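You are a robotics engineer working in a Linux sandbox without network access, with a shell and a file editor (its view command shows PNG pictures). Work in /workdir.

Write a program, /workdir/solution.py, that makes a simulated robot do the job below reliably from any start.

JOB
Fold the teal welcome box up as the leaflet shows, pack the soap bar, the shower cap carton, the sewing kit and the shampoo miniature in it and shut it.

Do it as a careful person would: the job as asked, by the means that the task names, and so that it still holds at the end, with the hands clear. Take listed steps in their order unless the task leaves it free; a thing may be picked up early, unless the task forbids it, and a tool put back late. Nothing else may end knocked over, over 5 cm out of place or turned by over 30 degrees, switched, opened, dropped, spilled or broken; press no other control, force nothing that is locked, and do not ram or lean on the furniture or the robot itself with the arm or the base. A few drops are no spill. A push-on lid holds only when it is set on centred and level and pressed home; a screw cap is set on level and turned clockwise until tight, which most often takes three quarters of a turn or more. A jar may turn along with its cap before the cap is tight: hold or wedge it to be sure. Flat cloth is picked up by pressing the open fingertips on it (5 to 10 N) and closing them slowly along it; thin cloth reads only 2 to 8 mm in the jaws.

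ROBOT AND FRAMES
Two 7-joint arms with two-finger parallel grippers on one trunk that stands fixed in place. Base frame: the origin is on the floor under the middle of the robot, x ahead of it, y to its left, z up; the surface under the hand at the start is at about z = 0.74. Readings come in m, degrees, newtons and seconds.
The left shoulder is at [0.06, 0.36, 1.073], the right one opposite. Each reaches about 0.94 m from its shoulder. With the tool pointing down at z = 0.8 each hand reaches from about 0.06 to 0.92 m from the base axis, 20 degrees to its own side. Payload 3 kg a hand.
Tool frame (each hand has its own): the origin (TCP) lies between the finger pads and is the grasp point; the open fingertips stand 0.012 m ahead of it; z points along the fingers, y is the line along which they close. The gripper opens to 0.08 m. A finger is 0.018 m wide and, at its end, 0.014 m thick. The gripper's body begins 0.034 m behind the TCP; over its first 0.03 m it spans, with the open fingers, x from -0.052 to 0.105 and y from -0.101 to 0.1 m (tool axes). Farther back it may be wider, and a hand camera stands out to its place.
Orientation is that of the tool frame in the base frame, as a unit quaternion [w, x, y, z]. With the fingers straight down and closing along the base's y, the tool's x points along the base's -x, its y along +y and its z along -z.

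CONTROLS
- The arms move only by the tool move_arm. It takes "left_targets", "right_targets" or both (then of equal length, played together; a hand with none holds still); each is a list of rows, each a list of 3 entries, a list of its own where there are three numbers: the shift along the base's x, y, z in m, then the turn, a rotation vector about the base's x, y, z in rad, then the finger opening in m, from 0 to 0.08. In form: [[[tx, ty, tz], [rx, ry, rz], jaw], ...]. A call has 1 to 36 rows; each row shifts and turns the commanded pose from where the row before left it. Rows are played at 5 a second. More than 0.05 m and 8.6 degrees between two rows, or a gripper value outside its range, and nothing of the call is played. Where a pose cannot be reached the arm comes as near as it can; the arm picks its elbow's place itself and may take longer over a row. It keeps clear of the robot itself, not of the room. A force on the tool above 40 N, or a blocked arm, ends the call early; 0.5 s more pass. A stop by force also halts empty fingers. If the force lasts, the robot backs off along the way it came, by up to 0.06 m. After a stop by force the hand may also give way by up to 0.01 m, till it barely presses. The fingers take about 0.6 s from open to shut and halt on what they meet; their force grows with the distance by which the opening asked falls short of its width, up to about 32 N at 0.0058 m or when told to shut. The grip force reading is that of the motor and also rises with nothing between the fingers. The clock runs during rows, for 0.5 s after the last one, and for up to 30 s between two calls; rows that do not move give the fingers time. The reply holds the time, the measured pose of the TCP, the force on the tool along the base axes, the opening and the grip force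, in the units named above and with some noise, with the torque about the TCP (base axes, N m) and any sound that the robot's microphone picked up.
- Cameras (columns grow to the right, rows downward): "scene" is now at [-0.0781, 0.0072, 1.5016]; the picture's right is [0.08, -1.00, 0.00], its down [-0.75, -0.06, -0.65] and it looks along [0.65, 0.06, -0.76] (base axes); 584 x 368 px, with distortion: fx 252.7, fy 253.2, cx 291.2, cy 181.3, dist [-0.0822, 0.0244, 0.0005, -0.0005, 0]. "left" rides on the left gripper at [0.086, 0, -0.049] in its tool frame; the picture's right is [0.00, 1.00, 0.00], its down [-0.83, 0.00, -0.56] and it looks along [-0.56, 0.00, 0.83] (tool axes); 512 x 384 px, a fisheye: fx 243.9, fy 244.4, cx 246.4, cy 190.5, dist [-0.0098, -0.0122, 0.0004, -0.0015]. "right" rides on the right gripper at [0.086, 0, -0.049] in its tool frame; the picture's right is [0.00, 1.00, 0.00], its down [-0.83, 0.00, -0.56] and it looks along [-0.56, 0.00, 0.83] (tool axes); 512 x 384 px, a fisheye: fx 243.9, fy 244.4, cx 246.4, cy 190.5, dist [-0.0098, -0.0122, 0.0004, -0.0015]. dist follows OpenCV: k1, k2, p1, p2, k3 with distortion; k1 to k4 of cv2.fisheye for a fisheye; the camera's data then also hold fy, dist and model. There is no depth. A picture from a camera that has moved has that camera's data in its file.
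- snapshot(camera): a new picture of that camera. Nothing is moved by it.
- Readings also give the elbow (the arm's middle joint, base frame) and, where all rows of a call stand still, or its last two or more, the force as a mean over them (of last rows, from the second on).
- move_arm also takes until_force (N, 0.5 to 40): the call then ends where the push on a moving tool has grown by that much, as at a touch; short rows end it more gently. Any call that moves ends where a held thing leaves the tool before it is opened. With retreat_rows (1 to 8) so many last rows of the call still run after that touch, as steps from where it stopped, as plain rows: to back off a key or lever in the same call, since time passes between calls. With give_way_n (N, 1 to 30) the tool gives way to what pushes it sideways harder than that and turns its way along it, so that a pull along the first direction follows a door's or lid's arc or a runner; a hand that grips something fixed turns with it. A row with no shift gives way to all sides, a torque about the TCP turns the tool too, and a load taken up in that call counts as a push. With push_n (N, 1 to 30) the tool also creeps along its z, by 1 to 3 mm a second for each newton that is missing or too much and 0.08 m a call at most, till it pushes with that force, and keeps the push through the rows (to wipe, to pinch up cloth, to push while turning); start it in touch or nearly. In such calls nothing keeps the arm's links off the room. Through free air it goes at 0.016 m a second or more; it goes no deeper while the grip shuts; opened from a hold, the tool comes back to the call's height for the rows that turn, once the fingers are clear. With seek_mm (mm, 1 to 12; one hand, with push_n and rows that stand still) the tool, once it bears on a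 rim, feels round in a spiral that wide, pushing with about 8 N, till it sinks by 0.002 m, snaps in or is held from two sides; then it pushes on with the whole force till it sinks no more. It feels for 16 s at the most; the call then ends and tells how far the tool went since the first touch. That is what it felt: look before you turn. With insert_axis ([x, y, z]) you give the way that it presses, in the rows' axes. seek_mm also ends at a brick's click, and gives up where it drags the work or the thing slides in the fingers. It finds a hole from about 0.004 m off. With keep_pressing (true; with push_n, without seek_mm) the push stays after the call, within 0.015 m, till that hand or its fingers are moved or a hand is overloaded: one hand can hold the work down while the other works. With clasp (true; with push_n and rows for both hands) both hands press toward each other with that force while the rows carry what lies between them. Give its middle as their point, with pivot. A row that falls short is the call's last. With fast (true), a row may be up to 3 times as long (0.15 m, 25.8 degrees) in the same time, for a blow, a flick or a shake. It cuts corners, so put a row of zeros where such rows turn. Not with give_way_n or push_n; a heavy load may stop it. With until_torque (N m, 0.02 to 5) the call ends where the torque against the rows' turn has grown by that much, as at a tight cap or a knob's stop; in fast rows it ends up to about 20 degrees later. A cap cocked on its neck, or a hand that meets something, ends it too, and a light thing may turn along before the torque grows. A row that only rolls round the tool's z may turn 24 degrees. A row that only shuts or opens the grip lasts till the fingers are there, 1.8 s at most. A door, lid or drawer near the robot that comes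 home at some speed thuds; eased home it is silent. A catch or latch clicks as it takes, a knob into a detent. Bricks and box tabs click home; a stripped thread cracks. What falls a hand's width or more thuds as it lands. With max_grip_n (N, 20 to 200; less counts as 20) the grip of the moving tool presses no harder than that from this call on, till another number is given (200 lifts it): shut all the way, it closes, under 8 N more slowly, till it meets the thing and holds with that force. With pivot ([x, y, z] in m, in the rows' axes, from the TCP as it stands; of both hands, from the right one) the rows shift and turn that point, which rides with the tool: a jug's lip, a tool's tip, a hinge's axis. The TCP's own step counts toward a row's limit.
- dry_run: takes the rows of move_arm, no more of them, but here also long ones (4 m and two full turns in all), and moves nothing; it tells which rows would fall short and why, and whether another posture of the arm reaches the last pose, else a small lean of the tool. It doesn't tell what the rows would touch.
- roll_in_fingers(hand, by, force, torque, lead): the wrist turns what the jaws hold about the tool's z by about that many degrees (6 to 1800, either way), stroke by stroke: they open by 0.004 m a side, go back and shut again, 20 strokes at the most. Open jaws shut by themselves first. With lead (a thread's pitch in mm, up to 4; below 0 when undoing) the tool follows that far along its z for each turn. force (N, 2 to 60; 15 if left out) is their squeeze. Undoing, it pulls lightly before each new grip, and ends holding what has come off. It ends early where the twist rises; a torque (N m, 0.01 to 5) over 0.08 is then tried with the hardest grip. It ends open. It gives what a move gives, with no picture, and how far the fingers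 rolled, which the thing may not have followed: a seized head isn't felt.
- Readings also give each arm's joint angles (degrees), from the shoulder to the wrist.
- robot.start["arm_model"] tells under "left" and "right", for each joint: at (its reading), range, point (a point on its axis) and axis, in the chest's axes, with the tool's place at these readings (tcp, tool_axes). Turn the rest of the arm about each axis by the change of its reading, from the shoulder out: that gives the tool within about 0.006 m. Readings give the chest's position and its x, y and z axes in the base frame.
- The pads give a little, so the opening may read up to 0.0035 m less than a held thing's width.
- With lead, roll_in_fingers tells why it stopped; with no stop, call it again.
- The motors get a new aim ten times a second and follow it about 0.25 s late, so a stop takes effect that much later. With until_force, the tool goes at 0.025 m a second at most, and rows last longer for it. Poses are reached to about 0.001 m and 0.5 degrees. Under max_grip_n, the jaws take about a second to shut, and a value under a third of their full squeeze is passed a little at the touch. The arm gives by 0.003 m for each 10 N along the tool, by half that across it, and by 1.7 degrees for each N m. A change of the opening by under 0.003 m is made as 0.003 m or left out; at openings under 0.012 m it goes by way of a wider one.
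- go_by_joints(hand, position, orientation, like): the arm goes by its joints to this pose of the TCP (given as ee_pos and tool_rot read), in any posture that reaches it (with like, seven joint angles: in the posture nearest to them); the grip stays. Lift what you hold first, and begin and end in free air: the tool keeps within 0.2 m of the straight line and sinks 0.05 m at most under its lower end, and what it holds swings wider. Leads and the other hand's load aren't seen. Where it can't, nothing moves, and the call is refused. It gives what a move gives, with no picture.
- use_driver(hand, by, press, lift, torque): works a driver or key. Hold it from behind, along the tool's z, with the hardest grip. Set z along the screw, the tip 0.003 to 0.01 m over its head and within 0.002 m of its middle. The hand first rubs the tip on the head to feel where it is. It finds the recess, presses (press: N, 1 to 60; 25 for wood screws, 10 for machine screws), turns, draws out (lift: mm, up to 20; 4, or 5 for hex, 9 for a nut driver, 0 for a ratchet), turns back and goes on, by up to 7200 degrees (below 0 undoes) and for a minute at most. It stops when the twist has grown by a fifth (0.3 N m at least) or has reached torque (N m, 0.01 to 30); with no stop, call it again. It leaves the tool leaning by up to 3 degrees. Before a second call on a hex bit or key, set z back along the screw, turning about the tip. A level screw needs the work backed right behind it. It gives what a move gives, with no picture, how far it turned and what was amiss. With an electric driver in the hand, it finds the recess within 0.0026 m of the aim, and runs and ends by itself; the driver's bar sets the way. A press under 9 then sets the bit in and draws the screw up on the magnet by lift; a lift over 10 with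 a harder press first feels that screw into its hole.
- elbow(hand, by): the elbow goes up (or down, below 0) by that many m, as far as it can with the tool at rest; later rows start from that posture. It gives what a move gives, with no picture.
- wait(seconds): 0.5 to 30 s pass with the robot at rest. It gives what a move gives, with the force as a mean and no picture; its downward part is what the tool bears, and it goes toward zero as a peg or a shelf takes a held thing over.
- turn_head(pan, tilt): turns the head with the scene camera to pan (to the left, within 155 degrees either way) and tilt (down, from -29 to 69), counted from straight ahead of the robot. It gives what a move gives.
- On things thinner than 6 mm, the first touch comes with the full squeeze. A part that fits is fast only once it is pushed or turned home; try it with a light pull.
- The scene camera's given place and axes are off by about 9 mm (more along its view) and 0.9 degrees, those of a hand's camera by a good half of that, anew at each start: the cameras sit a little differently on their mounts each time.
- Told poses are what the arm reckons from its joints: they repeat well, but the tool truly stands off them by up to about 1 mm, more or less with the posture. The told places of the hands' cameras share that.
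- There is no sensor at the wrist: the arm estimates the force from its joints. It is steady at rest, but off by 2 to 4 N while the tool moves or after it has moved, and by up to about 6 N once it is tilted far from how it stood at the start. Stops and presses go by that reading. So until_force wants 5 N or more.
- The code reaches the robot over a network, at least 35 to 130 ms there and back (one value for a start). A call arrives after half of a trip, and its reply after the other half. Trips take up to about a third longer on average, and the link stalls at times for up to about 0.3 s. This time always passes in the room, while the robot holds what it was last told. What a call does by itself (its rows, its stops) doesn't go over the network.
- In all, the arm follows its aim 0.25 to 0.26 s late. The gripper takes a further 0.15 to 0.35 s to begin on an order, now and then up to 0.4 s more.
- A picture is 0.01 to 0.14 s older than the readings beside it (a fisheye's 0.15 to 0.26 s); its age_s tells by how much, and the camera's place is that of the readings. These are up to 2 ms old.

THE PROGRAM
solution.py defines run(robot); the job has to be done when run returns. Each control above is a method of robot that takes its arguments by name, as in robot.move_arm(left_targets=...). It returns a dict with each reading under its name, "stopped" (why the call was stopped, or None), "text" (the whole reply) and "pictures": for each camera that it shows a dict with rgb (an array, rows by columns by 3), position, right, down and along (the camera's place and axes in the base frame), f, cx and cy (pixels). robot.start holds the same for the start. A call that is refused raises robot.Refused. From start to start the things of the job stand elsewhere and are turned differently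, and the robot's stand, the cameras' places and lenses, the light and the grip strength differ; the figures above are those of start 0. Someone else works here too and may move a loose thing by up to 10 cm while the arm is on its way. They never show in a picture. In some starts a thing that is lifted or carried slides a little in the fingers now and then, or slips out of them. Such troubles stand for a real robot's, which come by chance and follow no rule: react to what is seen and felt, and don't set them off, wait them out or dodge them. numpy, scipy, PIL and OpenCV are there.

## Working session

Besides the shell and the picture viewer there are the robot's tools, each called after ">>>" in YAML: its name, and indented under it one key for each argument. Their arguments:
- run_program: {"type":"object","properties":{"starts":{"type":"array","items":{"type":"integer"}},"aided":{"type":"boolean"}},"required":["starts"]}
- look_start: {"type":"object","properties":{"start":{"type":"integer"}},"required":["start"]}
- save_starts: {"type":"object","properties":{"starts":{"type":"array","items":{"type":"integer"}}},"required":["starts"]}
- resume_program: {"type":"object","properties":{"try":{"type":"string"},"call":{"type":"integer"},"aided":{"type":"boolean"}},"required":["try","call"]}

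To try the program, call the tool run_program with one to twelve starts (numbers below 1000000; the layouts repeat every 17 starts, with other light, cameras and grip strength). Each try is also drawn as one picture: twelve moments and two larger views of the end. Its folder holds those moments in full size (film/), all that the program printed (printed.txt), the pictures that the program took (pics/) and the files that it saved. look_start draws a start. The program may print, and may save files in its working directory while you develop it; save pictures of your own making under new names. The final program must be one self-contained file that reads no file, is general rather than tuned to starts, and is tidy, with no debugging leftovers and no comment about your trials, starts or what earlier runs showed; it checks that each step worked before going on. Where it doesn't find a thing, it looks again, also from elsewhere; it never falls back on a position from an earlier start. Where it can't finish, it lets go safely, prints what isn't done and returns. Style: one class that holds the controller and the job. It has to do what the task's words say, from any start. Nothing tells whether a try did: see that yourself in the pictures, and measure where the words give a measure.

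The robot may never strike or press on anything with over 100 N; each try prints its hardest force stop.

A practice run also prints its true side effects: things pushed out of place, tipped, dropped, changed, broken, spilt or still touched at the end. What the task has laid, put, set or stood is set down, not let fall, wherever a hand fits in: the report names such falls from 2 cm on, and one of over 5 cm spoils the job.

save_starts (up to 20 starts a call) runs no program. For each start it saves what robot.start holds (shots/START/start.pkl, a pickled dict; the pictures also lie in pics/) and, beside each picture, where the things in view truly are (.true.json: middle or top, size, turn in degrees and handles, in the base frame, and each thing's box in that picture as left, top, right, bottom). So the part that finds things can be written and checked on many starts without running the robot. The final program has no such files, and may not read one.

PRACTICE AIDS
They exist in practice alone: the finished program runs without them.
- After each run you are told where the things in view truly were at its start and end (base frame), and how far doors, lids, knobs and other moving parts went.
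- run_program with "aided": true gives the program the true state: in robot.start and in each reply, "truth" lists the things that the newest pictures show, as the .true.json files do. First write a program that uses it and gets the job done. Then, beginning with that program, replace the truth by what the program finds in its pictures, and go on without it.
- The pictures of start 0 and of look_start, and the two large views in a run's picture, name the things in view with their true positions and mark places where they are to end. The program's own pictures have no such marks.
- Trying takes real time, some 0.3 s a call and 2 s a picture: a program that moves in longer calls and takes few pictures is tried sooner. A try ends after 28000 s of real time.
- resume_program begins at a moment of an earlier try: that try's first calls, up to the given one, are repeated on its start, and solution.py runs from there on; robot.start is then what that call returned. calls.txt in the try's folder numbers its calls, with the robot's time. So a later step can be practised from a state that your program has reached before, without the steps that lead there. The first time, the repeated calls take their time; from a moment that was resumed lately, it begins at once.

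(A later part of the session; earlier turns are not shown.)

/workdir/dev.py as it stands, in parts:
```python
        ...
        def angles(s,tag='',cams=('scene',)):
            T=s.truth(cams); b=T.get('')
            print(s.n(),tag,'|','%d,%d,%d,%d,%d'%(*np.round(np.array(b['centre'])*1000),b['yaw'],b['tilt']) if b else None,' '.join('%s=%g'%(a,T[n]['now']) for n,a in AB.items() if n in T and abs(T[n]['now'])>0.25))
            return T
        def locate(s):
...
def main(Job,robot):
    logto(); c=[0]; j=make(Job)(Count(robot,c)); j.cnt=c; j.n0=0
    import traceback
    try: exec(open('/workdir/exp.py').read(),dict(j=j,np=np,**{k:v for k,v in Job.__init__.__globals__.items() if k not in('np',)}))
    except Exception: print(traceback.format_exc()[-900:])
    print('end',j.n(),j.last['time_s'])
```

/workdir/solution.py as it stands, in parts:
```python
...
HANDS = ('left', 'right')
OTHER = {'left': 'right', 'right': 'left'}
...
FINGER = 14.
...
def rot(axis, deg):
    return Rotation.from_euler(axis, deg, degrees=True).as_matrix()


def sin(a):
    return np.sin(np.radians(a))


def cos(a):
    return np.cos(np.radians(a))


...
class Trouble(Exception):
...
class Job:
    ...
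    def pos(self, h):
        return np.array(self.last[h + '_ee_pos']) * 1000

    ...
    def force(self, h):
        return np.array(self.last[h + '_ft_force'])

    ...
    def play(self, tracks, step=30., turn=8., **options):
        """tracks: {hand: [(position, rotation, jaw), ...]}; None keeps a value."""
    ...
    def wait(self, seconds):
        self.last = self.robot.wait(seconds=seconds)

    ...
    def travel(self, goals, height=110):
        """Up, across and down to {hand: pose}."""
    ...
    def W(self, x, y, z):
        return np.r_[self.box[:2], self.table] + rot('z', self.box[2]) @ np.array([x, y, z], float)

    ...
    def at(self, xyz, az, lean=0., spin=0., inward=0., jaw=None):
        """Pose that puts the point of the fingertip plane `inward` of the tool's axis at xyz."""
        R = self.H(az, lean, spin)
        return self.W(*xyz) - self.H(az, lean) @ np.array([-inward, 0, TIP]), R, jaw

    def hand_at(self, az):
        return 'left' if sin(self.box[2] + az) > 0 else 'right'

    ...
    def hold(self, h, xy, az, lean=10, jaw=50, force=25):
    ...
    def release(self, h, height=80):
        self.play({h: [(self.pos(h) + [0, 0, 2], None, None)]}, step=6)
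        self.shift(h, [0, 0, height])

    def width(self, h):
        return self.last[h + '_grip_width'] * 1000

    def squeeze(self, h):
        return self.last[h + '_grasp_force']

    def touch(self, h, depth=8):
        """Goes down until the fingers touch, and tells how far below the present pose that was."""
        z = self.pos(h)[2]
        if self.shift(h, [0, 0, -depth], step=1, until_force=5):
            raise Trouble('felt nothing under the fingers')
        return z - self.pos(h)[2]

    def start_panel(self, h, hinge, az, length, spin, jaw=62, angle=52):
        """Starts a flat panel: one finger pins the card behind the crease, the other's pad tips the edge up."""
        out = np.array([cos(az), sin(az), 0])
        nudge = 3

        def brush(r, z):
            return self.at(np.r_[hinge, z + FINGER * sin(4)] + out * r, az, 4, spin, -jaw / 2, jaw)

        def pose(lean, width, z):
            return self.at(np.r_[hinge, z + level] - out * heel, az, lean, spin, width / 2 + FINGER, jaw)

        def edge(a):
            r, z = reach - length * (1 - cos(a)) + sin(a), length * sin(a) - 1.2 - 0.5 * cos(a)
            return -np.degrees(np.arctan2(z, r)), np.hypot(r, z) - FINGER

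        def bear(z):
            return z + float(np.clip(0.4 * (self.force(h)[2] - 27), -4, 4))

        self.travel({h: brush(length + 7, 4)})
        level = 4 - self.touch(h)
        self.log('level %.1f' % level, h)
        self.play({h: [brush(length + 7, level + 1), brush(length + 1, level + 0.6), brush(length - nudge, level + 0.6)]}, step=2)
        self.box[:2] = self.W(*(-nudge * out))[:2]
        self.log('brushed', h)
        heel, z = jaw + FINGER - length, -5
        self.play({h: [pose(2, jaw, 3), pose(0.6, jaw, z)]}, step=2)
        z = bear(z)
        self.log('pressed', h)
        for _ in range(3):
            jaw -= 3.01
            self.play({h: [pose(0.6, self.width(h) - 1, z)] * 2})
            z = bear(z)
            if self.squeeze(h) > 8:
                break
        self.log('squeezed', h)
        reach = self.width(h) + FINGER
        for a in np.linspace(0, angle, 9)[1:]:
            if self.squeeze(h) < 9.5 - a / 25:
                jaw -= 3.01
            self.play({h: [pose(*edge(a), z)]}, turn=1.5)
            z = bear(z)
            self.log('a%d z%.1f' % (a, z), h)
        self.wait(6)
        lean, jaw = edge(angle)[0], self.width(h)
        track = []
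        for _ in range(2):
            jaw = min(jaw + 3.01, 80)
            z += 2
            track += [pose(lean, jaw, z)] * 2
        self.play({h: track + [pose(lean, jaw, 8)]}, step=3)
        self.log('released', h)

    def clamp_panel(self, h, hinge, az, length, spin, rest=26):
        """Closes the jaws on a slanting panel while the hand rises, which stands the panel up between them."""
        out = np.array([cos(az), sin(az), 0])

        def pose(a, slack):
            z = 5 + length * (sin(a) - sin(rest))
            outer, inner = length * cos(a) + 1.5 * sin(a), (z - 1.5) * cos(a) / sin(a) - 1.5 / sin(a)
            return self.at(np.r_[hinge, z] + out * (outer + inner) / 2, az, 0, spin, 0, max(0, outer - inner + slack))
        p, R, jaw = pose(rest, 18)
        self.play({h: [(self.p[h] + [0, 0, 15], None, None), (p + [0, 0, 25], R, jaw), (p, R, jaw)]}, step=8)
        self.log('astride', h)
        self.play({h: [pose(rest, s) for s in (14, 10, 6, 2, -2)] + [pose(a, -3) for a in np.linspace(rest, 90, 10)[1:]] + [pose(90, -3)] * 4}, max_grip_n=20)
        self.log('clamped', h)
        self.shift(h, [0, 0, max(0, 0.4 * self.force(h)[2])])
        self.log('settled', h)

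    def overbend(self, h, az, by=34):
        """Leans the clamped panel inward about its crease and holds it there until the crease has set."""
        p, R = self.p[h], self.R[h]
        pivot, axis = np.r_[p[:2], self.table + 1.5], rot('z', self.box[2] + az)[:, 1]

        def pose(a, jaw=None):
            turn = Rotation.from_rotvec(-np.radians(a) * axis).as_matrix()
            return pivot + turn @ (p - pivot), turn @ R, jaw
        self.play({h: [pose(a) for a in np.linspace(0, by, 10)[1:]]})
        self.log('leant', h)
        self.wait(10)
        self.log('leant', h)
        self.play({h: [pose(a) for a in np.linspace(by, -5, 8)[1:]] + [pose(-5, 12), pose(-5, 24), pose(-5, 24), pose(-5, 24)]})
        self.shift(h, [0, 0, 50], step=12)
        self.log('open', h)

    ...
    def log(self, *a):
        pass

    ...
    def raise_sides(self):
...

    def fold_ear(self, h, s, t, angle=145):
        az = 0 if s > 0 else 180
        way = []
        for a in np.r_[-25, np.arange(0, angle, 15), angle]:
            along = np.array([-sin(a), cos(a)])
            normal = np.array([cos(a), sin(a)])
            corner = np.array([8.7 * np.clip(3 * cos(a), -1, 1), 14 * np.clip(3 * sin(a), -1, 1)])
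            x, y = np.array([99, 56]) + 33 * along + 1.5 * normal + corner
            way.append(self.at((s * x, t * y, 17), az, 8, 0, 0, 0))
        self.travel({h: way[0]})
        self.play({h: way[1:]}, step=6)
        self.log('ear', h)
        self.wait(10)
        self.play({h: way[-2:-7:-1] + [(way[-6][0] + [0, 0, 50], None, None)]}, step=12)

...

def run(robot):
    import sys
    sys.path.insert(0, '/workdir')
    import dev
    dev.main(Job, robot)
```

>>> run_program:
  starts: [9]
  aided: true

```text
start 9: the program ran to its end; ended at 398 s after 329 calls; force stops 9, the hardest at 54 N; side effects: none; picture: runs/024_start9/film.png
truly, at the start (base frame, m): teal welcome box middle [0.556, -0.142, 0.741], turned -161.0 degrees; soap bar middle [0.689, 0.364, 0.752], turned -16.0 degrees; teal welcome box inside top [0.556, -0.143, 0.743], turned -161.0 degrees; shower cap carton middle [0.778, 0.333, 0.752], turned -25.0 degrees; sewing kit middle [0.662, 0.285, 0.752], turned -23.0 degrees; shampoo miniature middle [0.748, 0.254, 0.752], turned -14.0 degrees; teal welcome box back wall middle [0.582, -0.217, 0.741], turned to -0.0 degrees (shut 90.0, open 0.0); teal welcome box left side middle [0.666, -0.103, 0.741], turned to 0.0 degrees (shut 90.0, open 0.0); teal welcome box front wall middle [0.53, -0.066, 0.741], turned to -0.0 degrees (shut 90.0, open 0.0); teal welcome box left back ear middle [0.692, -0.178, 0.741], turned to 0.0 degrees (shut 90.0, open 0.0); teal welcome box lid middle [0.606, -0.287, 0.741], turned to -0.0 degrees (shut 90.0, open 0.0); teal welcome box right side middle [0.445, -0.18, 0.741], turned to 0.0 degrees (shut 90.0, open 0.0); teal welcome box right back ear middle [0.471, -0.255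, 0.741], turned to 0.0 degrees (shut 90.0, open 0.0); teal welcome box wall top middle [0.522, -0.044, 0.741], turned to 0.0 degrees (shut 90.0, open 0.0); teal welcome box left lid wing middle [0.708, -0.255, 0.741], turned to 0.0 degrees (shut 90.0, open 0.0); teal welcome box left front ear middle [0.64, -0.026, 0.741], turned to -0.0 degrees (shut 90.0, open 0.0)
truly, at the end (base frame, m): teal welcome box middle [0.555, -0.141, 0.742], turned -159.0 degrees; soap bar middle [0.689, 0.364, 0.752], turned -16.0 degrees; teal welcome box inside top [0.555, -0.143, 0.743], turned -159.0 degrees; shower cap carton middle [0.778, 0.333, 0.752], turned -25.0 degrees; sewing kit middle [0.662, 0.285, 0.752], turned -23.0 degrees; shampoo miniature middle [0.748, 0.254, 0.752], turned -14.0 degrees; teal welcome box left side middle [0.665, -0.1, 0.742], turned to -0.0 degrees (shut 90.0, open 0.0); teal welcome box left back ear middle [0.692, -0.174, 0.742], turned to 0.1 degrees (shut 90.0, open 0.0); teal welcome box left front ear middle [0.636, -0.024, 0.742], turned to 0.1 degrees (shut 90.0, open 0.0); teal welcome box left lid wing middle [0.71, -0.25, 0.742], turned to 0.0 degrees (shut 90.0, open 0.0); teal welcome box back wall middle [0.583, -0.216, 0.742], turned to -0.0 degrees (shut 90.0, open 0.0); teal welcome box front wall middle [0.527, -0.066, 0.742], turned to 0.0 degrees (shut 90.0, open 0.0); teal welcome box wall top middle [0.518, -0.044, 0.742], turned to -0.0 degrees (shut 90.0, open 0.0); teal welcome box inner wall middle [0.51, -0.022, 0.742], turned to -0.0 degrees (shut 90.0, open 0.0); teal welcome box lid middle [0.609, -0.285, 0.741], turned to 0.0 degrees (shut 90.0, open 0.0); teal welcome box lid flap middle [0.634, -0.351, 0.741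], turned to -0.0 degrees (shut 90.0, open 0.0)
truly, parts that move: teal welcome box back wall turns from 90 (shut) to 0 (open) degrees: -0 at the start, -0 to -0 on the way, -0 at the end; teal welcome box left side turns from 90 (shut) to 0 (open) degrees: 0 at the start, 0 to 0 on the way, -0 at the end; teal welcome box front wall turns from 90 (shut) to 0 (open) degrees: -0 at the start, -0 to 0.1 on the way, 0 at the end; teal welcome box left back ear turns from 90 (shut) to 0 (open) degrees: 0 at the start, 0 to 0.1 on the way, 0.1 at the end; teal welcome box lid turns from 90 (shut) to 0 (open) degrees: -0 at the start, -0 to -0 on the way, 0 at the end; teal welcome box right side turns from 90 (shut) to 0 (open) degrees: 0 at the start, 0 to 0 on the way, 0 at the end; teal welcome box right back ear turns from 90 (shut) to 0 (open) degrees: 0 at the start, 0 to 0 on the way, 0 at the end; teal welcome box wall top turns from 90 (shut) to 0 (open) degrees: 0 at the start, 0 to 0 on the way, -0 at the end
```

```bash
cd /workdir && cat log.txt
```

```text
#1 locate | 556,-142,741,-161,0 
card -12 F 19..26 0 []
#47 locate | 556,-141,742,-161,0 
card -8 F 12..17 0 []
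#93 locate | 556,-141,742,-160,0 
card -12 yaw7 F 21..26 0 []
#139 locate | 557,-141,742,-160,0 
card -8 jaws F 12..18 0 []
#185 locate | 558,-140,742,-160,0 
card -5 jaws F 6..13 0 []
#231 locate | 559,-139,742,-160,0 
table -12 F 3..36 5 [(-24, 'row 2 '), (-24, 'row 2 '), (-21, 'row 2 '), (-24, 'row 2 '), (-21, 'row 2 ')]
#282 locate | 562,-138,742,-160,0 
table -8 jaws F 14..30 1 [(-21, 'row 2 ')]
#329 locate | 555,-141,742,-159,0 
end #329 398.1
```

```bash
cd /workdir && python3 - <<'E'
s=open('solution.py').read()
a=s.index("    def touch"); b=s.index('    def clamp_panel(')
s=s[:a]+'''    def start_panel(self, h, hinge, az, length, spin, jaw=62, angle=52):
        """Starts a flat panel: one finger pins the card behind the crease, the other's pad tips the edge up."""
        out = np.array([cos(az), sin(az), 0])
        nudge = 3
        bias = np.zeros(3)

        def brush(r, z):
            return self.at(np.r_[hinge, z + FINGER * sin(4)] + out * r, az, 4, spin, -jaw / 2, jaw)

        def pose(lean, width, load=1.):
            p, R, _ = self.at(np.r_[hinge, 3 + level] - out * heel, az, lean, spin, width / 2 + FINGER)
            return p + load * bias, R, jaw

        def edge(a):
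            r, z = reach - length * (1 - cos(a)) + sin(a), length * sin(a) - 1.2 - 0.5 * cos(a)
            return -np.degrees(np.arctan2(z, r)), np.hypot(r, z) - FINGER

        def move(track, gain=0.2):
            if not self.play({h: track}, step=2, turn=1.5):
                raise Trouble('the pinning finger was stopped')
            miss = self.force(h) - rot('z', self.box[2]) @ (4 * out + [0, 0, 22])
            bias[:] += np.clip(gain * miss * [0.6, 0.6, 1], -3, 3)

        self.travel({h: brush(length + 7, 4)})
        self.play({h: [brush(length + 7, -2.5)]}, step=2)
        level = self.pos(h)[2] - brush(0, 0)[0][2]
        self.log('level %.1f' % level, h)
        self.play({h: [brush(length + 7, level + 1), brush(length + 1, level + 0.7), brush(length - nudge, level + 0.7)]}, step=2)
        self.box[:2] = self.W(*(-nudge * out))[:2]
        self.log('brushed', h)
        heel, bias[2] = jaw + FINGER - length, -7
        move([pose(2, jaw, 0), pose(0, jaw)], 0.35)
        self.log('pressed', h)
        for _ in range(3):
            move([pose(-0.5, self.width(h) - 1)], 0.35)
            jaw -= 3.01
            move([pose(-0.5, self.width(h) - 1)] * 2)
            if self.squeeze(h) > 6:
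                break
        self.log('squeezed', h)
        reach = self.width(h) + FINGER
        for a in np.linspace(0, angle, 9)[1:]:
            if self.squeeze(h) < 8.5 - a / 25:
                jaw -= 3.01
            move([pose(*edge(a))])
            self.log('a%d %s' % (a, bias), h)
        self.wait(6)
        lean, jaw = edge(angle)[0], self.width(h)
        track = []
        for load in (0.8, 0.5):
            jaw = min(jaw + 3.01, 80)
            track += [pose(lean, jaw, load)] * 2
        self.play({h: track + [pose(lean, jaw, -0.5)]}, step=3)
        self.log('released', h)

'''+s[b:]
open('solution.py','w').write(s)
E
cat > exp.py <<'E'
j.raise_sides()
j.locate()
E
```

```text
(no output)
```

>>> run_program:
  starts: [9]
  aided: true

```text
start 9: the program ran to its end; ended at 121 s after 89 calls; force stops 0; side effects: none; picture: runs/025_start9/film.png
truly, at the start (base frame, m): teal welcome box middle [0.556, -0.142, 0.741], turned -161.0 degrees; soap bar middle [0.689, 0.364, 0.752], turned -16.0 degrees; teal welcome box inside top [0.556, -0.143, 0.743], turned -161.0 degrees; shower cap carton middle [0.778, 0.333, 0.752], turned -25.0 degrees; sewing kit middle [0.662, 0.285, 0.752], turned -23.0 degrees; shampoo miniature middle [0.748, 0.254, 0.752], turned -14.0 degrees; teal welcome box back wall middle [0.582, -0.217, 0.741], turned to -0.0 degrees (shut 90.0, open 0.0); teal welcome box left side middle [0.666, -0.103, 0.741], turned to 0.0 degrees (shut 90.0, open 0.0); teal welcome box front wall middle [0.53, -0.066, 0.741], turned to -0.0 degrees (shut 90.0, open 0.0); teal welcome box left back ear middle [0.692, -0.178, 0.741], turned to 0.0 degrees (shut 90.0, open 0.0); teal welcome box lid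 middle [0.606, -0.287, 0.741], turned to -0.0 degrees (shut 90.0, open 0.0); teal welcome box right side middle [0.445, -0.18, 0.741], turned to 0.0 degrees (shut 90.0, open 0.0); teal welcome box right back ear middle [0.471, -0.255, 0.741], turned to 0.0 degrees (shut 90.0, open 0.0); teal welcome box wall top middle [0.522, -0.044, 0.741], turned to 0.0 degrees (shut 90.0, open 0.0); teal welcome box left lid wing middle [0.708, -0.255, 0.741], turned to 0.0 degrees (shut 90.0, open 0.0); teal welcome box left front ear middle [0.64, -0.026, 0.741], turned to -0.0 degrees (shut 90.0, open 0.0)
truly, at the end (base frame, m): teal welcome box middle [0.554, -0.142, 0.742], turned -160.0 degrees; soap bar middle [0.689, 0.364, 0.752], turned -16.0 degrees; teal welcome box inside top [0.554, -0.144, 0.743], turned -160.0 degrees; shower cap carton middle [0.778, 0.333, 0.752], turned -25.0 degrees; sewing kit middle [0.662, 0.285, 0.752], turned -23.0 degrees; shampoo miniature middle [0.748, 0.254, 0.752], turned -14.0 degrees; teal welcome box left side middle [0.664, -0.103, 0.742], turned to 0.0 degrees (shut 90.0, open 0.0); teal welcome box left back ear middle [0.69, -0.177, 0.742], turned to 0.1 degrees (shut 90.0, open 0.0); teal welcome box left front ear middle [0.636, -0.026, 0.742], turned to 0.0 degrees (shut 90.0, open 0.0); teal welcome box back wall middle [0.581, -0.217, 0.742], turned to 0.0 degrees (shut 90.0, open 0.0); teal welcome box front wall middle [0.527, -0.067, 0.742], turned to 0.0 degrees (shut 90.0, open 0.0); teal welcome box wall top middle [0.519, -0.044, 0.742], turned to -0.0 degrees (shut 90.0, open 0.0); teal welcome box left lid wing middle [0.707, -0.254, 0.742], turned to 0.0 degrees (shut 90.0, open 0.0); teal welcome box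 inner wall middle [0.511, -0.022, 0.742], turned to -0.0 degrees (shut 90.0, open 0.0); teal welcome box lid middle [0.606, -0.287, 0.742], turned to -0.0 degrees (shut 90.0, open 0.0); teal welcome box right side middle [0.443, -0.182, 0.742], turned to 0.1 degrees (shut 90.0, open 0.0)
truly, parts that move: teal welcome box back wall turns from 90 (shut) to 0 (open) degrees: -0 at the start, -0 to 0.1 on the way, 0 at the end; teal welcome box left side turns from 90 (shut) to 0 (open) degrees: 0 at the start, 0 to 0 on the way, 0 at the end; teal welcome box front wall turns from 90 (shut) to 0 (open) degrees: -0 at the start, -0 to -0 on the way, 0 at the end; teal welcome box left back ear turns from 90 (shut) to 0 (open) degrees: 0 at the start, 0 to 0.1 on the way, 0.1 at the end; teal welcome box lid turns from 90 (shut) to 0 (open) degrees: -0 at the start, -0.1 to -0 on the way, -0 at the end; teal welcome box right side turns from 90 (shut) to 0 (open) degrees: 0 at the start, 0 to 9 on the way, 0.1 at the end; teal welcome box right back ear turns from 90 (shut) to 0 (open) degrees: 0 at the start, 0 to 0.1 on the way, 0.1 at the end; teal welcome box wall top turns from 90 (shut) to 0 (open) degrees: 0 at the start, 0 to 0 on the way, -0 at the end
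```

```bash
cd /workdir && cat log.txt
```

```text
#1 locate | 556,-142,741,-161,0 
#4 level -0.8 R [114.5   0.2   2.3] F[-0.9  1.3  4.6] w62.0 g0 | 556,-142,741,-161,0 
#6 brushed R [107.7   0.    3.1] F[-0.1  0.3  0.4] w62.0 g0 | 557,-141,742,-161,0 
#8 pressed R [107.3  -0.2   2.5] F[ 7.6  1.4 20.2] w61.4 g0 | 558,-141,741,-161,0 RS=0.9
#11 squeezed R [106.7  -0.3   2.6] F[ 5.6 -0.5 20.7] w61.1 g8 | 558,-141,741,-161,0 RS=1
#13 a6 [-1.3 -1.  -9.3] R [106.5  -0.1   3.4] F[ 3.6 -0.5 19.2] w61.1 g15 | 558,-141,741,-161,0 RS=3.7
#15 a13 [-1.3 -1.  -9.7] R [106.2  -0.2   5.5] F[ 4.5  0.2 19.8] w60.8 g14 | 558,-141,741,-161,0 RS=9
#17 a19 [ -1.2  -0.9 -10.7] R [104.6  -0.3   7.5] F[ 2.5 -1.  16.9] w55.5 g0 | 557,-141,741,-161,0 
#19 a26 [ -0.9  -0.8 -11.8] R [103.2   0.1   9.4] F[ 1.  -0.  16.5] w51.8 g0 | 557,-142,741,-161,0 
#21 a32 [ -0.5  -0.8 -12.6] R [102.3  -0.1  11.2] F[ 1.4  1.  18.1] w49.9 g0 | 556,-142,741,-161,0 
#23 a39 [ -0.3  -0.5 -13.2] R [99.8  0.1 12.8] F[ 1.2 -1.2 19.3] w45.3 g0 | 556,-142,741,-161,0 
#25 a45 [ -0.4  -0.4 -12.9] R [98.5 -0.2 14.3] F[ 4.8 -1.8 23.2] w44.6 g0 | 556,-142,741,-161,0 
#27 a52 [ -0.   -0.3 -13.4] R [96.2 -0.1 15.9] F[ 0.7  0.9 19.8] w39.1 g0 | 555,-142,741,-161,0 
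#30 released R [95.4  0.  25.4] F[-0.6  1.5 -2.8] w44.6 g0 | 558,-141,742,-161,0 
#32 astride R [118.5   0.3   5.9] F[ 0.1  1.2 -1.2] w51.8 g0 | 558,-141,742,-161,0 
#34 clamped R [97.7  0.4 28.5] F[-1.   0.7 -0.8] w0.0 g10 | 558,-141,742,-161,0 
#36 settled R [97.7  0.4 28.5] F[-1.   0.6 -0.8] w0.0 g10 | 558,-141,742,-161,0 
#38 carried R [97.1  0.7 29. ] F[-1.1 -0.1 -0.9] w0.0 g10 | 558,-141,742,-161,0 
#40 leant R [81.6  0.9 24.2] F[ 1.7 -0.4 -1.1] w0.0 g10 | 558,-141,742,-161,0 
#42 leant R [81.8  0.9 24.2] F[ 1.8 -0.3 -1. ] w0.0 g10 | 558,-141,742,-161,0 
#45 open R [99.1  0.7 78.5] F[-0.9  0.6 -0.8] w23.9 g0 | 558,-141,742,-161,0 
#46 locate | 558,-141,742,-161,0 
#49 level 0.4 R [-114.     0.3    3.5] F[2.  0.5 2.8] w61.7 g0 | 558,-141,742,-161,0 
#51 brushed R [-106.7    0.3    4.7] F[-1.   1.4 -0.6] w62.0 g0 | 555,-142,741,-160,0 
#53 pressed R [-106.9    0.6    2.9] F[ 4.2  1.1 14.1] w62.6 g2 | 555,-142,741,-160,0 
#56 squeezed R [-106.5    0.6    3. ] F[-1.7  0.5 20. ] w61.4 g7 | 555,-142,741,-160,0 
#58 a6 [ -3.4  -1.8 -12.9] R [-105.1    0.6    3.8] F[ 3.9 -0.5 19.6] w57.0 g1 | 555,-142,741,-160,0 
#60 a13 [ -4.   -2.  -13.2] R [-103.6    0.5    5.8] F[ 1.5  0.4 20.5] w53.0 g0 | 556,-142,741,-160,0 
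#62 a19 [ -4.9  -2.4 -14.1] R [-102.1    0.4    7.4] F[ 4.   0.8 17.4] w50.2 g0 | 556,-142,741,-160,0 
#64 a26 [ -5.6  -2.6 -14.9] R [-100.6    0.4    9.4] F[ 2.  -0.7 18. ] w47.1 g0 | 557,-141,741,-160,0 
#66 a32 [ -6.3  -2.7 -15.9] R [-98.9   0.5  11.1] F[ 2.  -0.8 16.9] w43.4 g0 | 557,-141,741,-160,0 
#68 a39 [ -6.9  -3.1 -16.6] R [-96.9   0.4  13.2] F[ 1.6  0.8 18.4] w39.4 g0 | 558,-141,741,-160,0 
#70 a45 [ -7.1  -3.2 -17.3] R [-96.1   0.4  14.8] F[-2.   0.8 18.6] w38.7 g0 | 558,-141,741,-160,0 
#72 a52 [ -7.3  -3.6 -17.8] R [-93.1   0.5  15.5] F[-1.1  1.9 19.5] w33.2 g0 | 558,-141,741,-160,0 
#75 released R [-95.7  -0.5  27.7] F[1.1 0.6 0.2] w38.7 g0 | 554,-142,742,-160,0 
#77 astride R [-117.3    0.3    5.4] F[-2.5 -1.3 -0.2] w51.8 g0 | 554,-142,742,-160,0 
#79 clamped R [-96.5   0.4  28.9] F[-1.   0.7 -0.3] w0.0 g8 | 554,-142,742,-160,0 
#81 settled R [-96.6   0.3  28.9] F[-1.2  0.6 -0.2] w0.0 g8 | 554,-142,742,-160,0 
#83 leant R [-81.1   0.7  24.6] F[-0.3 -0.1  1. ] w0.0 g8 | 554,-142,742,-160,0 
#85 leant R [-81.5   0.3  24.1] F[-0.2 -0.2  1. ] w0.0 g8 | 554,-142,742,-160,0 
#88 open R [-98.3   0.1  78.3] F[-1.9  1.4 -1.7] w23.9 g0 | 554,-142,742,-160,0 
#89 locate | 554,-142,742,-160,0 
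end #89 120.3
```

```bash
cd /workdir && python3 - <<'E'
s=open('solution.py').read()
s=s.replace("move([pose(2, jaw, 0), pose(0, jaw)], 0.35)","move([pose(2.5, jaw, 0), pose(1.8, jaw)], 0.35)")
s=s.replace("move([pose(-0.5, self.width(h) - 1)], 0.35)","move([pose(1.8, self.width(h) - 1)], 0.35)")
s=s.replace("move([pose(-0.5, self.width(h) - 1)] * 2)","move([pose(1.8, self.width(h) - 1)] * 2)")
s=s.replace("if self.squeeze(h) < 8.5 - a / 25:","if self.squeeze(h) < 7:")
s=s.replace("""            move([pose(*edge(a))])
""","""            move([pose(*edge(a))])
            if self.squeeze(h) < 1.5:
                raise Trouble('the edge slipped off the pad')
""")
open('solution.py','w').write(s)
E
```

```text
(no output)
```

>>> run_program:
  starts: [9]
  aided: true

```text
start 9: the program ran to its end; ended at 23 s after 26 calls; force stops 0; side effects: welcome box is still touched; picture: runs/026_start9/film.png
truly, at the start (base frame, m): teal welcome box middle [0.556, -0.142, 0.741], turned -161.0 degrees; soap bar middle [0.689, 0.364, 0.752], turned -16.0 degrees; teal welcome box inside top [0.556, -0.143, 0.743], turned -161.0 degrees; shower cap carton middle [0.778, 0.333, 0.752], turned -25.0 degrees; sewing kit middle [0.662, 0.285, 0.752], turned -23.0 degrees; shampoo miniature middle [0.748, 0.254, 0.752], turned -14.0 degrees; teal welcome box back wall middle [0.582, -0.217, 0.741], turned to -0.0 degrees (shut 90.0, open 0.0); teal welcome box left side middle [0.666, -0.103, 0.741], turned to 0.0 degrees (shut 90.0, open 0.0); teal welcome box front wall middle [0.53, -0.066, 0.741], turned to -0.0 degrees (shut 90.0, open 0.0); teal welcome box left back ear middle [0.692, -0.178, 0.741], turned to 0.0 degrees (shut 90.0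, open 0.0); teal welcome box lid middle [0.606, -0.287, 0.741], turned to -0.0 degrees (shut 90.0, open 0.0); teal welcome box right side middle [0.445, -0.18, 0.741], turned to 0.0 degrees (shut 90.0, open 0.0); teal welcome box right back ear middle [0.471, -0.255, 0.741], turned to 0.0 degrees (shut 90.0, open 0.0); teal welcome box wall top middle [0.522, -0.044, 0.741], turned to 0.0 degrees (shut 90.0, open 0.0); teal welcome box left lid wing middle [0.708, -0.255, 0.741], turned to 0.0 degrees (shut 90.0, open 0.0); teal welcome box left front ear middle [0.64, -0.026, 0.741], turned to -0.0 degrees (shut 90.0, open 0.0)
truly, at the end (base frame, m): teal welcome box middle [0.558, -0.141, 0.741], turned -161.0 degrees; soap bar middle [0.689, 0.364, 0.752], turned -16.0 degrees; teal welcome box inside top [0.559, -0.142, 0.743], turned -161.0 degrees; shower cap carton middle [0.778, 0.333, 0.752], turned -25.0 degrees; sewing kit middle [0.662, 0.285, 0.752], turned -23.0 degrees; shampoo miniature middle [0.748, 0.254, 0.752], turned -14.0 degrees; teal welcome box right side middle [0.448, -0.179, 0.747], turned to 15.4 degrees (shut 90.0, open 0.0); teal welcome box right back ear middle [0.474, -0.254, 0.747], turned to 0.0 degrees (shut 90.0, open 0.0); teal welcome box right front ear middle [0.422, -0.102, 0.747], turned to 0.0 degrees (shut 90.0, open 0.0); teal welcome box back wall middle [0.584, -0.216, 0.741], turned to 0.0 degrees (shut 90.0, open 0.0); teal welcome box front wall middle [0.532, -0.065, 0.742], turned to 0.0 degrees (shut 90.0, open 0.0); teal welcome box wall top middle [0.524, -0.043, 0.742], turned to -0.0 degrees (shut 90.0, open 0.0); teal welcome box right lid wing middle [0.508, -0.324, 0.742], turned to 0.0 degrees (shut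 90.0, open 0.0); teal welcome box inner wall middle [0.516, -0.021, 0.742], turned to -0.0 degrees (shut 90.0, open 0.0); teal welcome box lid middle [0.609, -0.287, 0.742], turned to -0.0 degrees (shut 90.0, open 0.0); teal welcome box left side middle [0.669, -0.102, 0.742], turned to 0.0 degrees (shut 90.0, open 0.0)
truly, parts that move: teal welcome box back wall turns from 90 (shut) to 0 (open) degrees: -0 at the start, -0 to -0 on the way, 0 at the end; teal welcome box left side turns from 90 (shut) to 0 (open) degrees: 0 at the start, 0 to 0 on the way, 0 at the end; teal welcome box front wall turns from 90 (shut) to 0 (open) degrees: -0 at the start, -0 to -0 on the way, 0 at the end; teal welcome box left back ear turns from 90 (shut) to 0 (open) degrees: 0 at the start, 0 to 0 on the way, 0 at the end; teal welcome box lid turns from 90 (shut) to 0 (open) degrees: -0 at the start, -0 to -0 on the way, -0 at the end; teal welcome box right side turns from 90 (shut) to 0 (open) degrees: 0 at the start, 0 to 40.5 on the way, 15.4 at the end; teal welcome box right back ear turns from 90 (shut) to 0 (open) degrees: 0 at the start, 0 to 0 on the way, 0 at the end; teal welcome box wall top turns from 90 (shut) to 0 (open) degrees: 0 at the start, 0 to 0 on the way, -0 at the end
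```

```bash
cd /workdir && cat log.txt
```

```text
#1 locate | 556,-142,741,-161,0 
#4 level -0.8 R [114.7   0.1   2.3] F[-0.2  0.8  3.1] w62.0 g0 | 556,-142,741,-161,0 
#6 brushed R [107.7   0.    3.4] F[ 0.2 -0.3  0.3] w62.0 g0 | 557,-141,742,-161,0 
#8 pressed R [107.6  -0.    1.8] F[ 5.5  0.4 22.3] w62.0 g0 | 557,-141,741,-161,0 
#11 squeezed R [107.4  -0.1   1.8] F[ 5.4  0.5 22.1] w61.7 g9 | 558,-141,741,-161,0 
#13 a6 [-0.7 -0.7 -7.9] R [107.3  -0.2   3.7] F[ 5.3  2.1 16.7] w61.4 g8 | 558,-141,741,-161,0 RS=5.1
#15 a13 [-0.9 -0.8 -8.8] R [106.8  -0.3   5.6] F[ 5.3 -0.  17.5] w61.1 g7 | 558,-141,741,-161,0 RS=10.1
#17 a19 [-1.4 -0.9 -9.6] R [106.4  -0.4   7.7] F[ 8.1 -0.8 18. ] w60.5 g16 | 558,-141,741,-161,0 RS=15.6
#19 a26 [ -1.7  -1.1 -10.1] R [105.5  -0.2  10.1] F[ 7.7  0.9 19.2] w60.1 g13 | 558,-141,741,-161,0 RS=21.4
#21 a32 [ -2.   -1.3 -10.4] R [104.4  -0.1  12.7] F[ 6.5  0.8 20.7] w58.9 g11 | 558,-141,741,-161,0 RS=28.2
#23 a39 [ -2.1  -1.2 -10.5] R [103.1  -0.1  15.1] F[ 4.7 -0.8 21.4] w58.0 g7 | 558,-141,741,-161,0 RS=34.1
#25 a45 [ -2.4  -1.2 -10.2] R [101.3  -0.1  17. ] F[ 6.3 -0.8 23.7] w56.7 g3 | 558,-141,741,-161,0 RS=40.5
Traceback (most recent call last):
  File "/workdir/dev.py", line 47, in main
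    try: exec(open('/workdir/exp.py').read(),dict(j=j,np=np,**{k:v for k,v in Job.__init__.__globals__.items() if k not in('np',)}))
         ~~~~^^^^^^^^^^^^^^^^^^^^^^^^^^^^^^^^^^^^^^^^^^^^^^^^^^^^^^^^^^^^^^^^^^^^^^^^^^^^^^^^^^^^^^^^^^^^^^^^^^^^^^^^^^^^^^^^^^^^^^^
  File "<string>", line 1, in <module>
  File "solution.py", line 264, in raise_sides
    self.start_panel(h, hinge, az, 41.2, spin)
    ~~~~~~~~~~~~~~~~^^^^^^^^^^^^^^^^^^^^^^^^^^
  File "solution.py", line 201, in start_panel
    raise Trouble('the edge slipped off the pad')
<run_path>.Trouble: the edge slipped off the pad

end #26 22.8
```

```bash
cd /workdir && python3 - <<'E'
s=open('solution.py').read()
a=s.index("        for a in np.linspace(0, angle, 9)[1:]:"); b=s.index("        self.wait(6)")
s=s[:a]+'''        angles = angle * np.linspace(0, 1, 12) ** 0.8
        for a0, a in zip(angles, angles[1:]):
            track = [pose(*edge(a))]
            if self.squeeze(h) - 3.3 * (edge(a0)[1] - edge(a)[1]) < 5:
                jaw -= 3.01
                track = [(None, None, jaw)] * 2 + [pose(*edge(a))]
            move(track)
            self.trace.append('%.0f' % self.squeeze(h))
            if self.squeeze(h) < 1.5:
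                raise Trouble('the edge slipped off the pad')
        self.log('lifted ' + ' '.join(self.trace), h)
'''+s[b:]
s=s.replace("        nudge = 3\n","        nudge = 3\n        self.trace = []\n")
for t in ("'level %.1f' % level","'brushed'","'pressed'","'astride'","'settled'"): s=s.replace("        self.log(%s, h)\n"%t,"")
s=s.replace("        self.log('leant', h)\n        self.wait(10)","        self.wait(10)")
open('solution.py','w').write(s)
d=open('dev.py').read()
d=d.replace("except Exception: print(traceback.format_exc()[-900:])","except Exception as e: print(repr(e),[(f.name,f.lineno) for f in traceback.extract_tb(e.__traceback__)[1:]],getattr(j,'trace',''))")
open('dev.py','w').write(d)
E
```

```text
(no output)
```

>>> run_program:
  starts: [9]
  aided: true

```text
start 9: the program ran to its end; ended at 148 s after 69 calls; force stops 0; side effects: none; picture: runs/027_start9/film.png
truly, at the start (base frame, m): teal welcome box middle [0.556, -0.142, 0.741], turned -161.0 degrees; soap bar middle [0.689, 0.364, 0.752], turned -16.0 degrees; teal welcome box inside top [0.556, -0.143, 0.743], turned -161.0 degrees; shower cap carton middle [0.778, 0.333, 0.752], turned -25.0 degrees; sewing kit middle [0.662, 0.285, 0.752], turned -23.0 degrees; shampoo miniature middle [0.748, 0.254, 0.752], turned -14.0 degrees; teal welcome box back wall middle [0.582, -0.217, 0.741], turned to -0.0 degrees (shut 90.0, open 0.0); teal welcome box left side middle [0.666, -0.103, 0.741], turned to 0.0 degrees (shut 90.0, open 0.0); teal welcome box front wall middle [0.53, -0.066, 0.741], turned to -0.0 degrees (shut 90.0, open 0.0); teal welcome box left back ear middle [0.692, -0.178, 0.741], turned to 0.0 degrees (shut 90.0, open 0.0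); teal welcome box lid middle [0.606, -0.287, 0.741], turned to -0.0 degrees (shut 90.0, open 0.0); teal welcome box right side middle [0.445, -0.18, 0.741], turned to 0.0 degrees (shut 90.0, open 0.0); teal welcome box right back ear middle [0.471, -0.255, 0.741], turned to 0.0 degrees (shut 90.0, open 0.0); teal welcome box wall top middle [0.522, -0.044, 0.741], turned to 0.0 degrees (shut 90.0, open 0.0); teal welcome box left lid wing middle [0.708, -0.255, 0.741], turned to 0.0 degrees (shut 90.0, open 0.0); teal welcome box left front ear middle [0.64, -0.026, 0.741], turned to -0.0 degrees (shut 90.0, open 0.0)
truly, at the end (base frame, m): teal welcome box middle [0.515, -0.19, 0.742], turned 169.0 degrees; soap bar middle [0.689, 0.364, 0.752], turned -16.0 degrees; teal welcome box inside top [0.515, -0.192, 0.743], turned 169.0 degrees; shower cap carton middle [0.778, 0.333, 0.752], turned -25.0 degrees; sewing kit middle [0.662, 0.285, 0.752], turned -23.0 degrees; shampoo miniature middle [0.748, 0.254, 0.752], turned -14.0 degrees; teal welcome box left side middle [0.616, -0.209, 0.761], turned to 72.3 degrees (shut 90.0, open 0.0); teal welcome box left back ear middle [0.601, -0.287, 0.761], turned to 0.1 degrees (shut 90.0, open 0.0); teal welcome box left front ear middle [0.631, -0.129, 0.761], turned to 0.1 degrees (shut 90.0, open 0.0); teal welcome box back wall middle [0.5, -0.269, 0.742], turned to -0.0 degrees (shut 90.0, open 0.0); teal welcome box front wall middle [0.529, -0.112, 0.742], turned to 0.1 degrees (shut 90.0, open 0.0); teal welcome box wall top middle [0.534, -0.089, 0.742], turned to -0.0 degrees (shut 90.0, open 0.0); teal welcome box left lid wing middle [0.591, -0.364, 0.742], turned to 0.2 degrees (shut 90.0, open 0.0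); teal welcome box inner wall middle [0.538, -0.065, 0.742], turned to -0.0 degrees (shut 90.0, open 0.0); teal welcome box lid middle [0.487, -0.342, 0.742], turned to 0.0 degrees (shut 90.0, open 0.0); teal welcome box right side middle [0.414, -0.172, 0.761], turned to 71.9 degrees (shut 90.0, open 0.0)
truly, parts that move: teal welcome box back wall turns from 90 (shut) to 0 (open) degrees: -0 at the start, -0 to -0 on the way, -0 at the end; teal welcome box left side turns from 90 (shut) to 0 (open) degrees: 0 at the start, 0 to 122.7 on the way, 72.3 at the end; teal welcome box front wall turns from 90 (shut) to 0 (open) degrees: -0 at the start, -0 to 0.2 on the way, 0.1 at the end; teal welcome box left back ear turns from 90 (shut) to 0 (open) degrees: 0 at the start, 0 to 0.1 on the way, 0.1 at the end; teal welcome box lid turns from 90 (shut) to 0 (open) degrees: -0 at the start, -0 to 0.1 on the way, 0 at the end; teal welcome box right side turns from 90 (shut) to 0 (open) degrees: 0 at the start, 0 to 122.7 on the way, 71.9 at the end; teal welcome box right back ear turns from 90 (shut) to 0 (open) degrees: 0 at the start, 0 to 0 on the way, 0 at the end; teal welcome box wall top turns from 90 (shut) to 0 (open) degrees: 0 at the start, 0 to 0 on the way, -0 at the end
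```

```bash
cd /workdir && cat log.txt
```

```text
#1 locate | 556,-142,741,-161,0 
#8 squeezed R [107.3  -0.7   1.8] F[ 6.   0.6 21.4] w61.4 g8 | 558,-141,741,-161,0 
#20 lifted 7 6 14 14 12 10 8 6 8 13 8 R [99.4 -0.4 19.9] F[ 2.  -0.3 20.9] w52.7 g8 | 559,-140,741,-161,0 RS=47.8
#23 released R [100.4   0.3  27.4] F[-0.2 -1.  -1.5] w58.6 g0 | 560,-140,742,-161,0 RS=24.6
#26 clamped R [96.6 -0.6 30.5] F[0.3 0.6 3.4] w2.5 g19 | 560,-141,741,-161,0 LS=0.3 RS=87.2
#29 carried R [97.3 -0.1 30.6] F[-1.8  0.4  2.7] w2.5 g19 | 520,-190,741,170,0 LS=0.7 RS=87.7
#32 leant R [81.6 -0.1 26. ] F[-0.1  0.8  3.4] w2.5 g19 | 519,-191,741,170,0 LS=0.7 RS=122.7
#35 open R [100.1   0.5  80.4] F[-0.4  0.  -1.8] w24.5 g0 | 520,-192,742,170,0 LS=0.7 RS=72.4
#36 locate | 520,-192,742,170,0 LS=0.7 RS=72.4
#43 squeezed R [-106.     0.5    1.8] F[-0.9  1.4 20.1] w61.7 g8 | 517,-191,741,170,0 LS=0.5 RS=72.3
#55 lifted 6 6 15 12 11 9 7 10 8 10 7 R [-98.7   0.5  20.1] F[-3.9  0.6 22. ] w52.4 g7 | 516,-191,741,170,0 LS=49.5 RS=72.3
#58 released R [-101.7   -0.8   31.5] F[-0.5  0.4 -1.3] w58.9 g0 | 514,-191,742,170,0 LS=25.6 RS=72.2
#61 clamped R [-95.9  -0.3  31.6] F[-1.   0.3  3.7] w2.5 g19 | 515,-190,741,170,0 LS=87.3 RS=72
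#65 leant R [-80.3   0.2  26.7] F[-0.7  1.1  2.8] w2.5 g19 | 518,-190,742,169,0 LS=122.7 RS=71.9
#68 open R [-98.1   0.6  80.7] F[-1.2 -0.  -1.7] w24.5 g0 | 515,-190,742,169,0 LS=72.3 RS=71.9
#69 locate | 515,-190,742,169,0 LS=72.3 RS=71.9
end #69 147.9
```

```bash
cd /workdir && python3 - <<'E'
s=open('solution.py').read()
a=s.index("    def fold_ear("); b=s.index("def run(robot)")
s=s[:a]+'''    def fold_ear(self, h, s, t, angle):
        """Sweeps an ear round its crease with the shut fingers; s and t are the signs of its x and y."""
        side = 74
        up, inward = np.array([cos(side), 0, sin(side)]), np.array([-sin(side), 0, cos(side)])

        def pose(a, z=17):
            along = np.array([0, cos(a), 0]) + inward * sin(a)
            normal = np.array([0, sin(a), 0]) - inward * cos(a)
            corner = np.array([17, 9.5, 0]) * np.clip(3 * normal, -1, 1)
            x, y, _ = np.array([96.5, 56, 0]) + 22 * up + 30 * along + 1.5 * normal + corner
            return self.at((s * x, t * y, z), 90 * t, 0, 0, 0, 0)
        self.travel({h: pose(-25)})
        self.play({h: [pose(a) for a in np.linspace(0, angle, 13)]}, step=8)
        self.log('ear', h)
        self.wait(10)
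        self.play({h: [pose(a) for a in np.linspace(angle, 60, 6)[1:]] + [pose(60, 70)]}, step=12)

    def fold_ears(self):
        for t, angle in ((-1, 140), (1, 150)):
            h = self.hand_at(90 * t)
            self.locate()
            self.play({k: [(self.p[k] + [0, 0, 40], None, None)] for k in HANDS})
            self.travel({h: self.at((0, 90 * t, 100), 90 * t), OTHER[h]: self.at((0, -t * 140, 100), -90 * t, 8)})
            self.hold(OTHER[h], (0, 150 if t < 0 else -120), -90 * t, lean=8, force=15)
            for s in (1, -1):
                self.fold_ear(h, s, t, angle)
            self.release(OTHER[h])


'''+s[b:]
open('solution.py','w').write(s)
E
cat > exp.py <<'E'
j.n0=69
j.locate()
j.fold_ears()
j.locate()
E
```

```text
(no output)
```

>>> resume_program:
  try: "027_start9"
  call: 69
  aided: true

```text
start 9: the program ran to its end; ended at 257 s after 38 calls; force stops 0; side effects: none; picture: runs/028_start9/film.png
truly, at the start (base frame, m): teal welcome box middle [0.556, -0.142, 0.741], turned -161.0 degrees; soap bar middle [0.689, 0.364, 0.752], turned -16.0 degrees; teal welcome box inside top [0.556, -0.143, 0.743], turned -161.0 degrees; shower cap carton middle [0.778, 0.333, 0.752], turned -25.0 degrees; sewing kit middle [0.662, 0.285, 0.752], turned -23.0 degrees; shampoo miniature middle [0.748, 0.254, 0.752], turned -14.0 degrees; teal welcome box back wall middle [0.582, -0.217, 0.741], turned to -0.0 degrees (shut 90.0, open 0.0); teal welcome box left side middle [0.666, -0.103, 0.741], turned to 0.0 degrees (shut 90.0, open 0.0); teal welcome box front wall middle [0.53, -0.066, 0.741], turned to -0.0 degrees (shut 90.0, open 0.0); teal welcome box left back ear middle [0.692, -0.178, 0.741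], turned to 0.0 degrees (shut 90.0, open 0.0); teal welcome box lid middle [0.606, -0.287, 0.741], turned to -0.0 degrees (shut 90.0, open 0.0); teal welcome box right side middle [0.445, -0.18, 0.741], turned to 0.0 degrees (shut 90.0, open 0.0); teal welcome box right back ear middle [0.471, -0.255, 0.741], turned to 0.0 degrees (shut 90.0, open 0.0); teal welcome box wall top middle [0.522, -0.044, 0.741], turned to 0.0 degrees (shut 90.0, open 0.0); teal welcome box left lid wing middle [0.708, -0.255, 0.741], turned to 0.0 degrees (shut 90.0, open 0.0); teal welcome box left front ear middle [0.64, -0.026, 0.741], turned to -0.0 degrees (shut 90.0, open 0.0)
truly, at the end (base frame, m): teal welcome box middle [0.543, -0.213, 0.742], turned 163.0 degrees; soap bar middle [0.689, 0.364, 0.752], turned -16.0 degrees; teal welcome box inside top [0.542, -0.215, 0.743], turned 163.0 degrees; shower cap carton middle [0.778, 0.333, 0.752], turned -25.0 degrees; sewing kit middle [0.662, 0.285, 0.752], turned -23.0 degrees; shampoo miniature middle [0.748, 0.254, 0.752], turned -14.0 degrees; teal welcome box left back ear middle [0.603, -0.297, 0.768], turned to 74.6 degrees (shut 90.0, open 0.0); teal welcome box wall top middle [0.574, -0.114, 0.742], turned to -0.1 degrees (shut 90.0, open 0.0); teal welcome box inner wall middle [0.581, -0.092, 0.742], turned to 0.2 degrees (shut 90.0, open 0.0); teal welcome box front wall middle [0.567, -0.137, 0.742], turned to -0.1 degrees (shut 90.0, open 0.0); teal welcome box left lid wing middle [0.598, -0.395, 0.742], turned to 0.2 degrees (shut 90.0, open 0.0); teal welcome box left side middle [0.641, -0.244, 0.761], turned to 71.0 degrees (shut 90.0, open 0.0); teal welcome box right front ear middle [0.484, -0.121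, 0.768], turned to 55.4 degrees (shut 90.0, open 0.0); teal welcome box back wall middle [0.519, -0.29, 0.742], turned to 0.0 degrees (shut 90.0, open 0.0); teal welcome box left front ear middle [0.666, -0.166, 0.761], turned to -0.1 degrees (shut 90.0, open 0.0); teal welcome box lid middle [0.497, -0.361, 0.742], turned to 0.0 degrees (shut 90.0, open 0.0)
truly, parts that move: teal welcome box back wall turns from 90 (shut) to 0 (open) degrees: -0 at the start, -7.6 to -0 on the way, 0 at the end; teal welcome box left side turns from 90 (shut) to 0 (open) degrees: 0 at the start, 0 to 122.7 on the way, 71 at the end; teal welcome box front wall turns from 90 (shut) to 0 (open) degrees: -0 at the start, -0.1 to 2 on the way, -0.1 at the end; teal welcome box left back ear turns from 90 (shut) to 0 (open) degrees: 0 at the start, 0 to 127.9 on the way, 74.6 at the end; teal welcome box lid turns from 90 (shut) to 0 (open) degrees: -0 at the start, -0 to 5.6 on the way, 0 at the end; teal welcome box right side turns from 90 (shut) to 0 (open) degrees: 0 at the start, 0 to 122.7 on the way, 69.5 at the end; teal welcome box right back ear turns from 90 (shut) to 0 (open) degrees: 0 at the start, -0.1 to 145.5 on the way, 86.1 at the end; teal welcome box wall top turns from 90 (shut) to 0 (open) degrees: 0 at the start, -0.1 to 1 on the way, -0.1 at the end
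```

```bash
cd /workdir && cat log.txt
```

```text
#70 locate | 515,-190,742,169,0 LS=72.3 RS=71.9
#71 locate | 515,-190,742,169,0 LS=72.3 RS=71.9
#79 ear L [ 62.5 -49.1  17.1] F[ -1.2 -14.4   5.4] w0.0 g23 | 534,-223,742,162,0 RS=88.7 rfe=87.1 WT=1 IW=1.3
#84 ear L [-66.1 -43.8  16.2] F[-0.2 -0.7 -0.5] w0.0 g23 | 535,-221,742,162,0 LS=72.3 FW=0.9 WT=1 IW=1.3
#89 locate | 535,-220,742,162,0 LS=72.3 FW=0.9 WT=1 IW=1.3
#97 ear R [70.2 40.  16.5] F[-1.3  2.  -1. ] w0.0 g24 | 544,-212,742,163,0 RS=69.7 rfe=55.4 rbe=145.5
#102 ear R [-69.   39.5  16.5] F[-0.3  0.1 -0.8] w0.0 g24 | 543,-213,742,163,0 LS=73.9 rfe=55.4 lbe=127.8
#107 locate | 543,-213,742,163,0 LS=71 rfe=55.4 lbe=74.6
end #107 257.0
```

```bash
cd /workdir && ls runs/028_start9/film runs/028_start9/pics | tr '\n' ' '; sed -n 70,82p runs/028_start9/calls.txt | tr '\n' ';'
```

```text
runs/028_start9/film: 00_0s.png 01_21s.png 02_47s.png 03_69s.png 04_86s.png 05_119s.png 06_148s.png 07_166s.png 08_188s.png 09_204s.png 10_241s.png 11_257s.png  runs/028_start9/pics: 089_scene.json 089_scene.png 090_scene.json 090_scene.png 091_scene.json 091_scene.png 101_scene.json 101_scene.png 108_scene.json 108_scene.png 114_scene.json 114_scene.png 123_scene.json 123_scene.png 129_scene.json 129_scene.png 135_scene.json 135_scene.png 70 148.3 s snapshot;71 148.4 s snapshot;72 149.4 s move_arm;73 154.0 s move_arm;74 156.4 s move_arm;75 158.6 s move_arm;76 159.4 s move_arm;77 162.0 s move_arm;78 166.4 s move_arm;79 166.5 s snapshot;80 177.1 s wait;81 180.1 s move_arm;82 183.3 s move_arm;
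```

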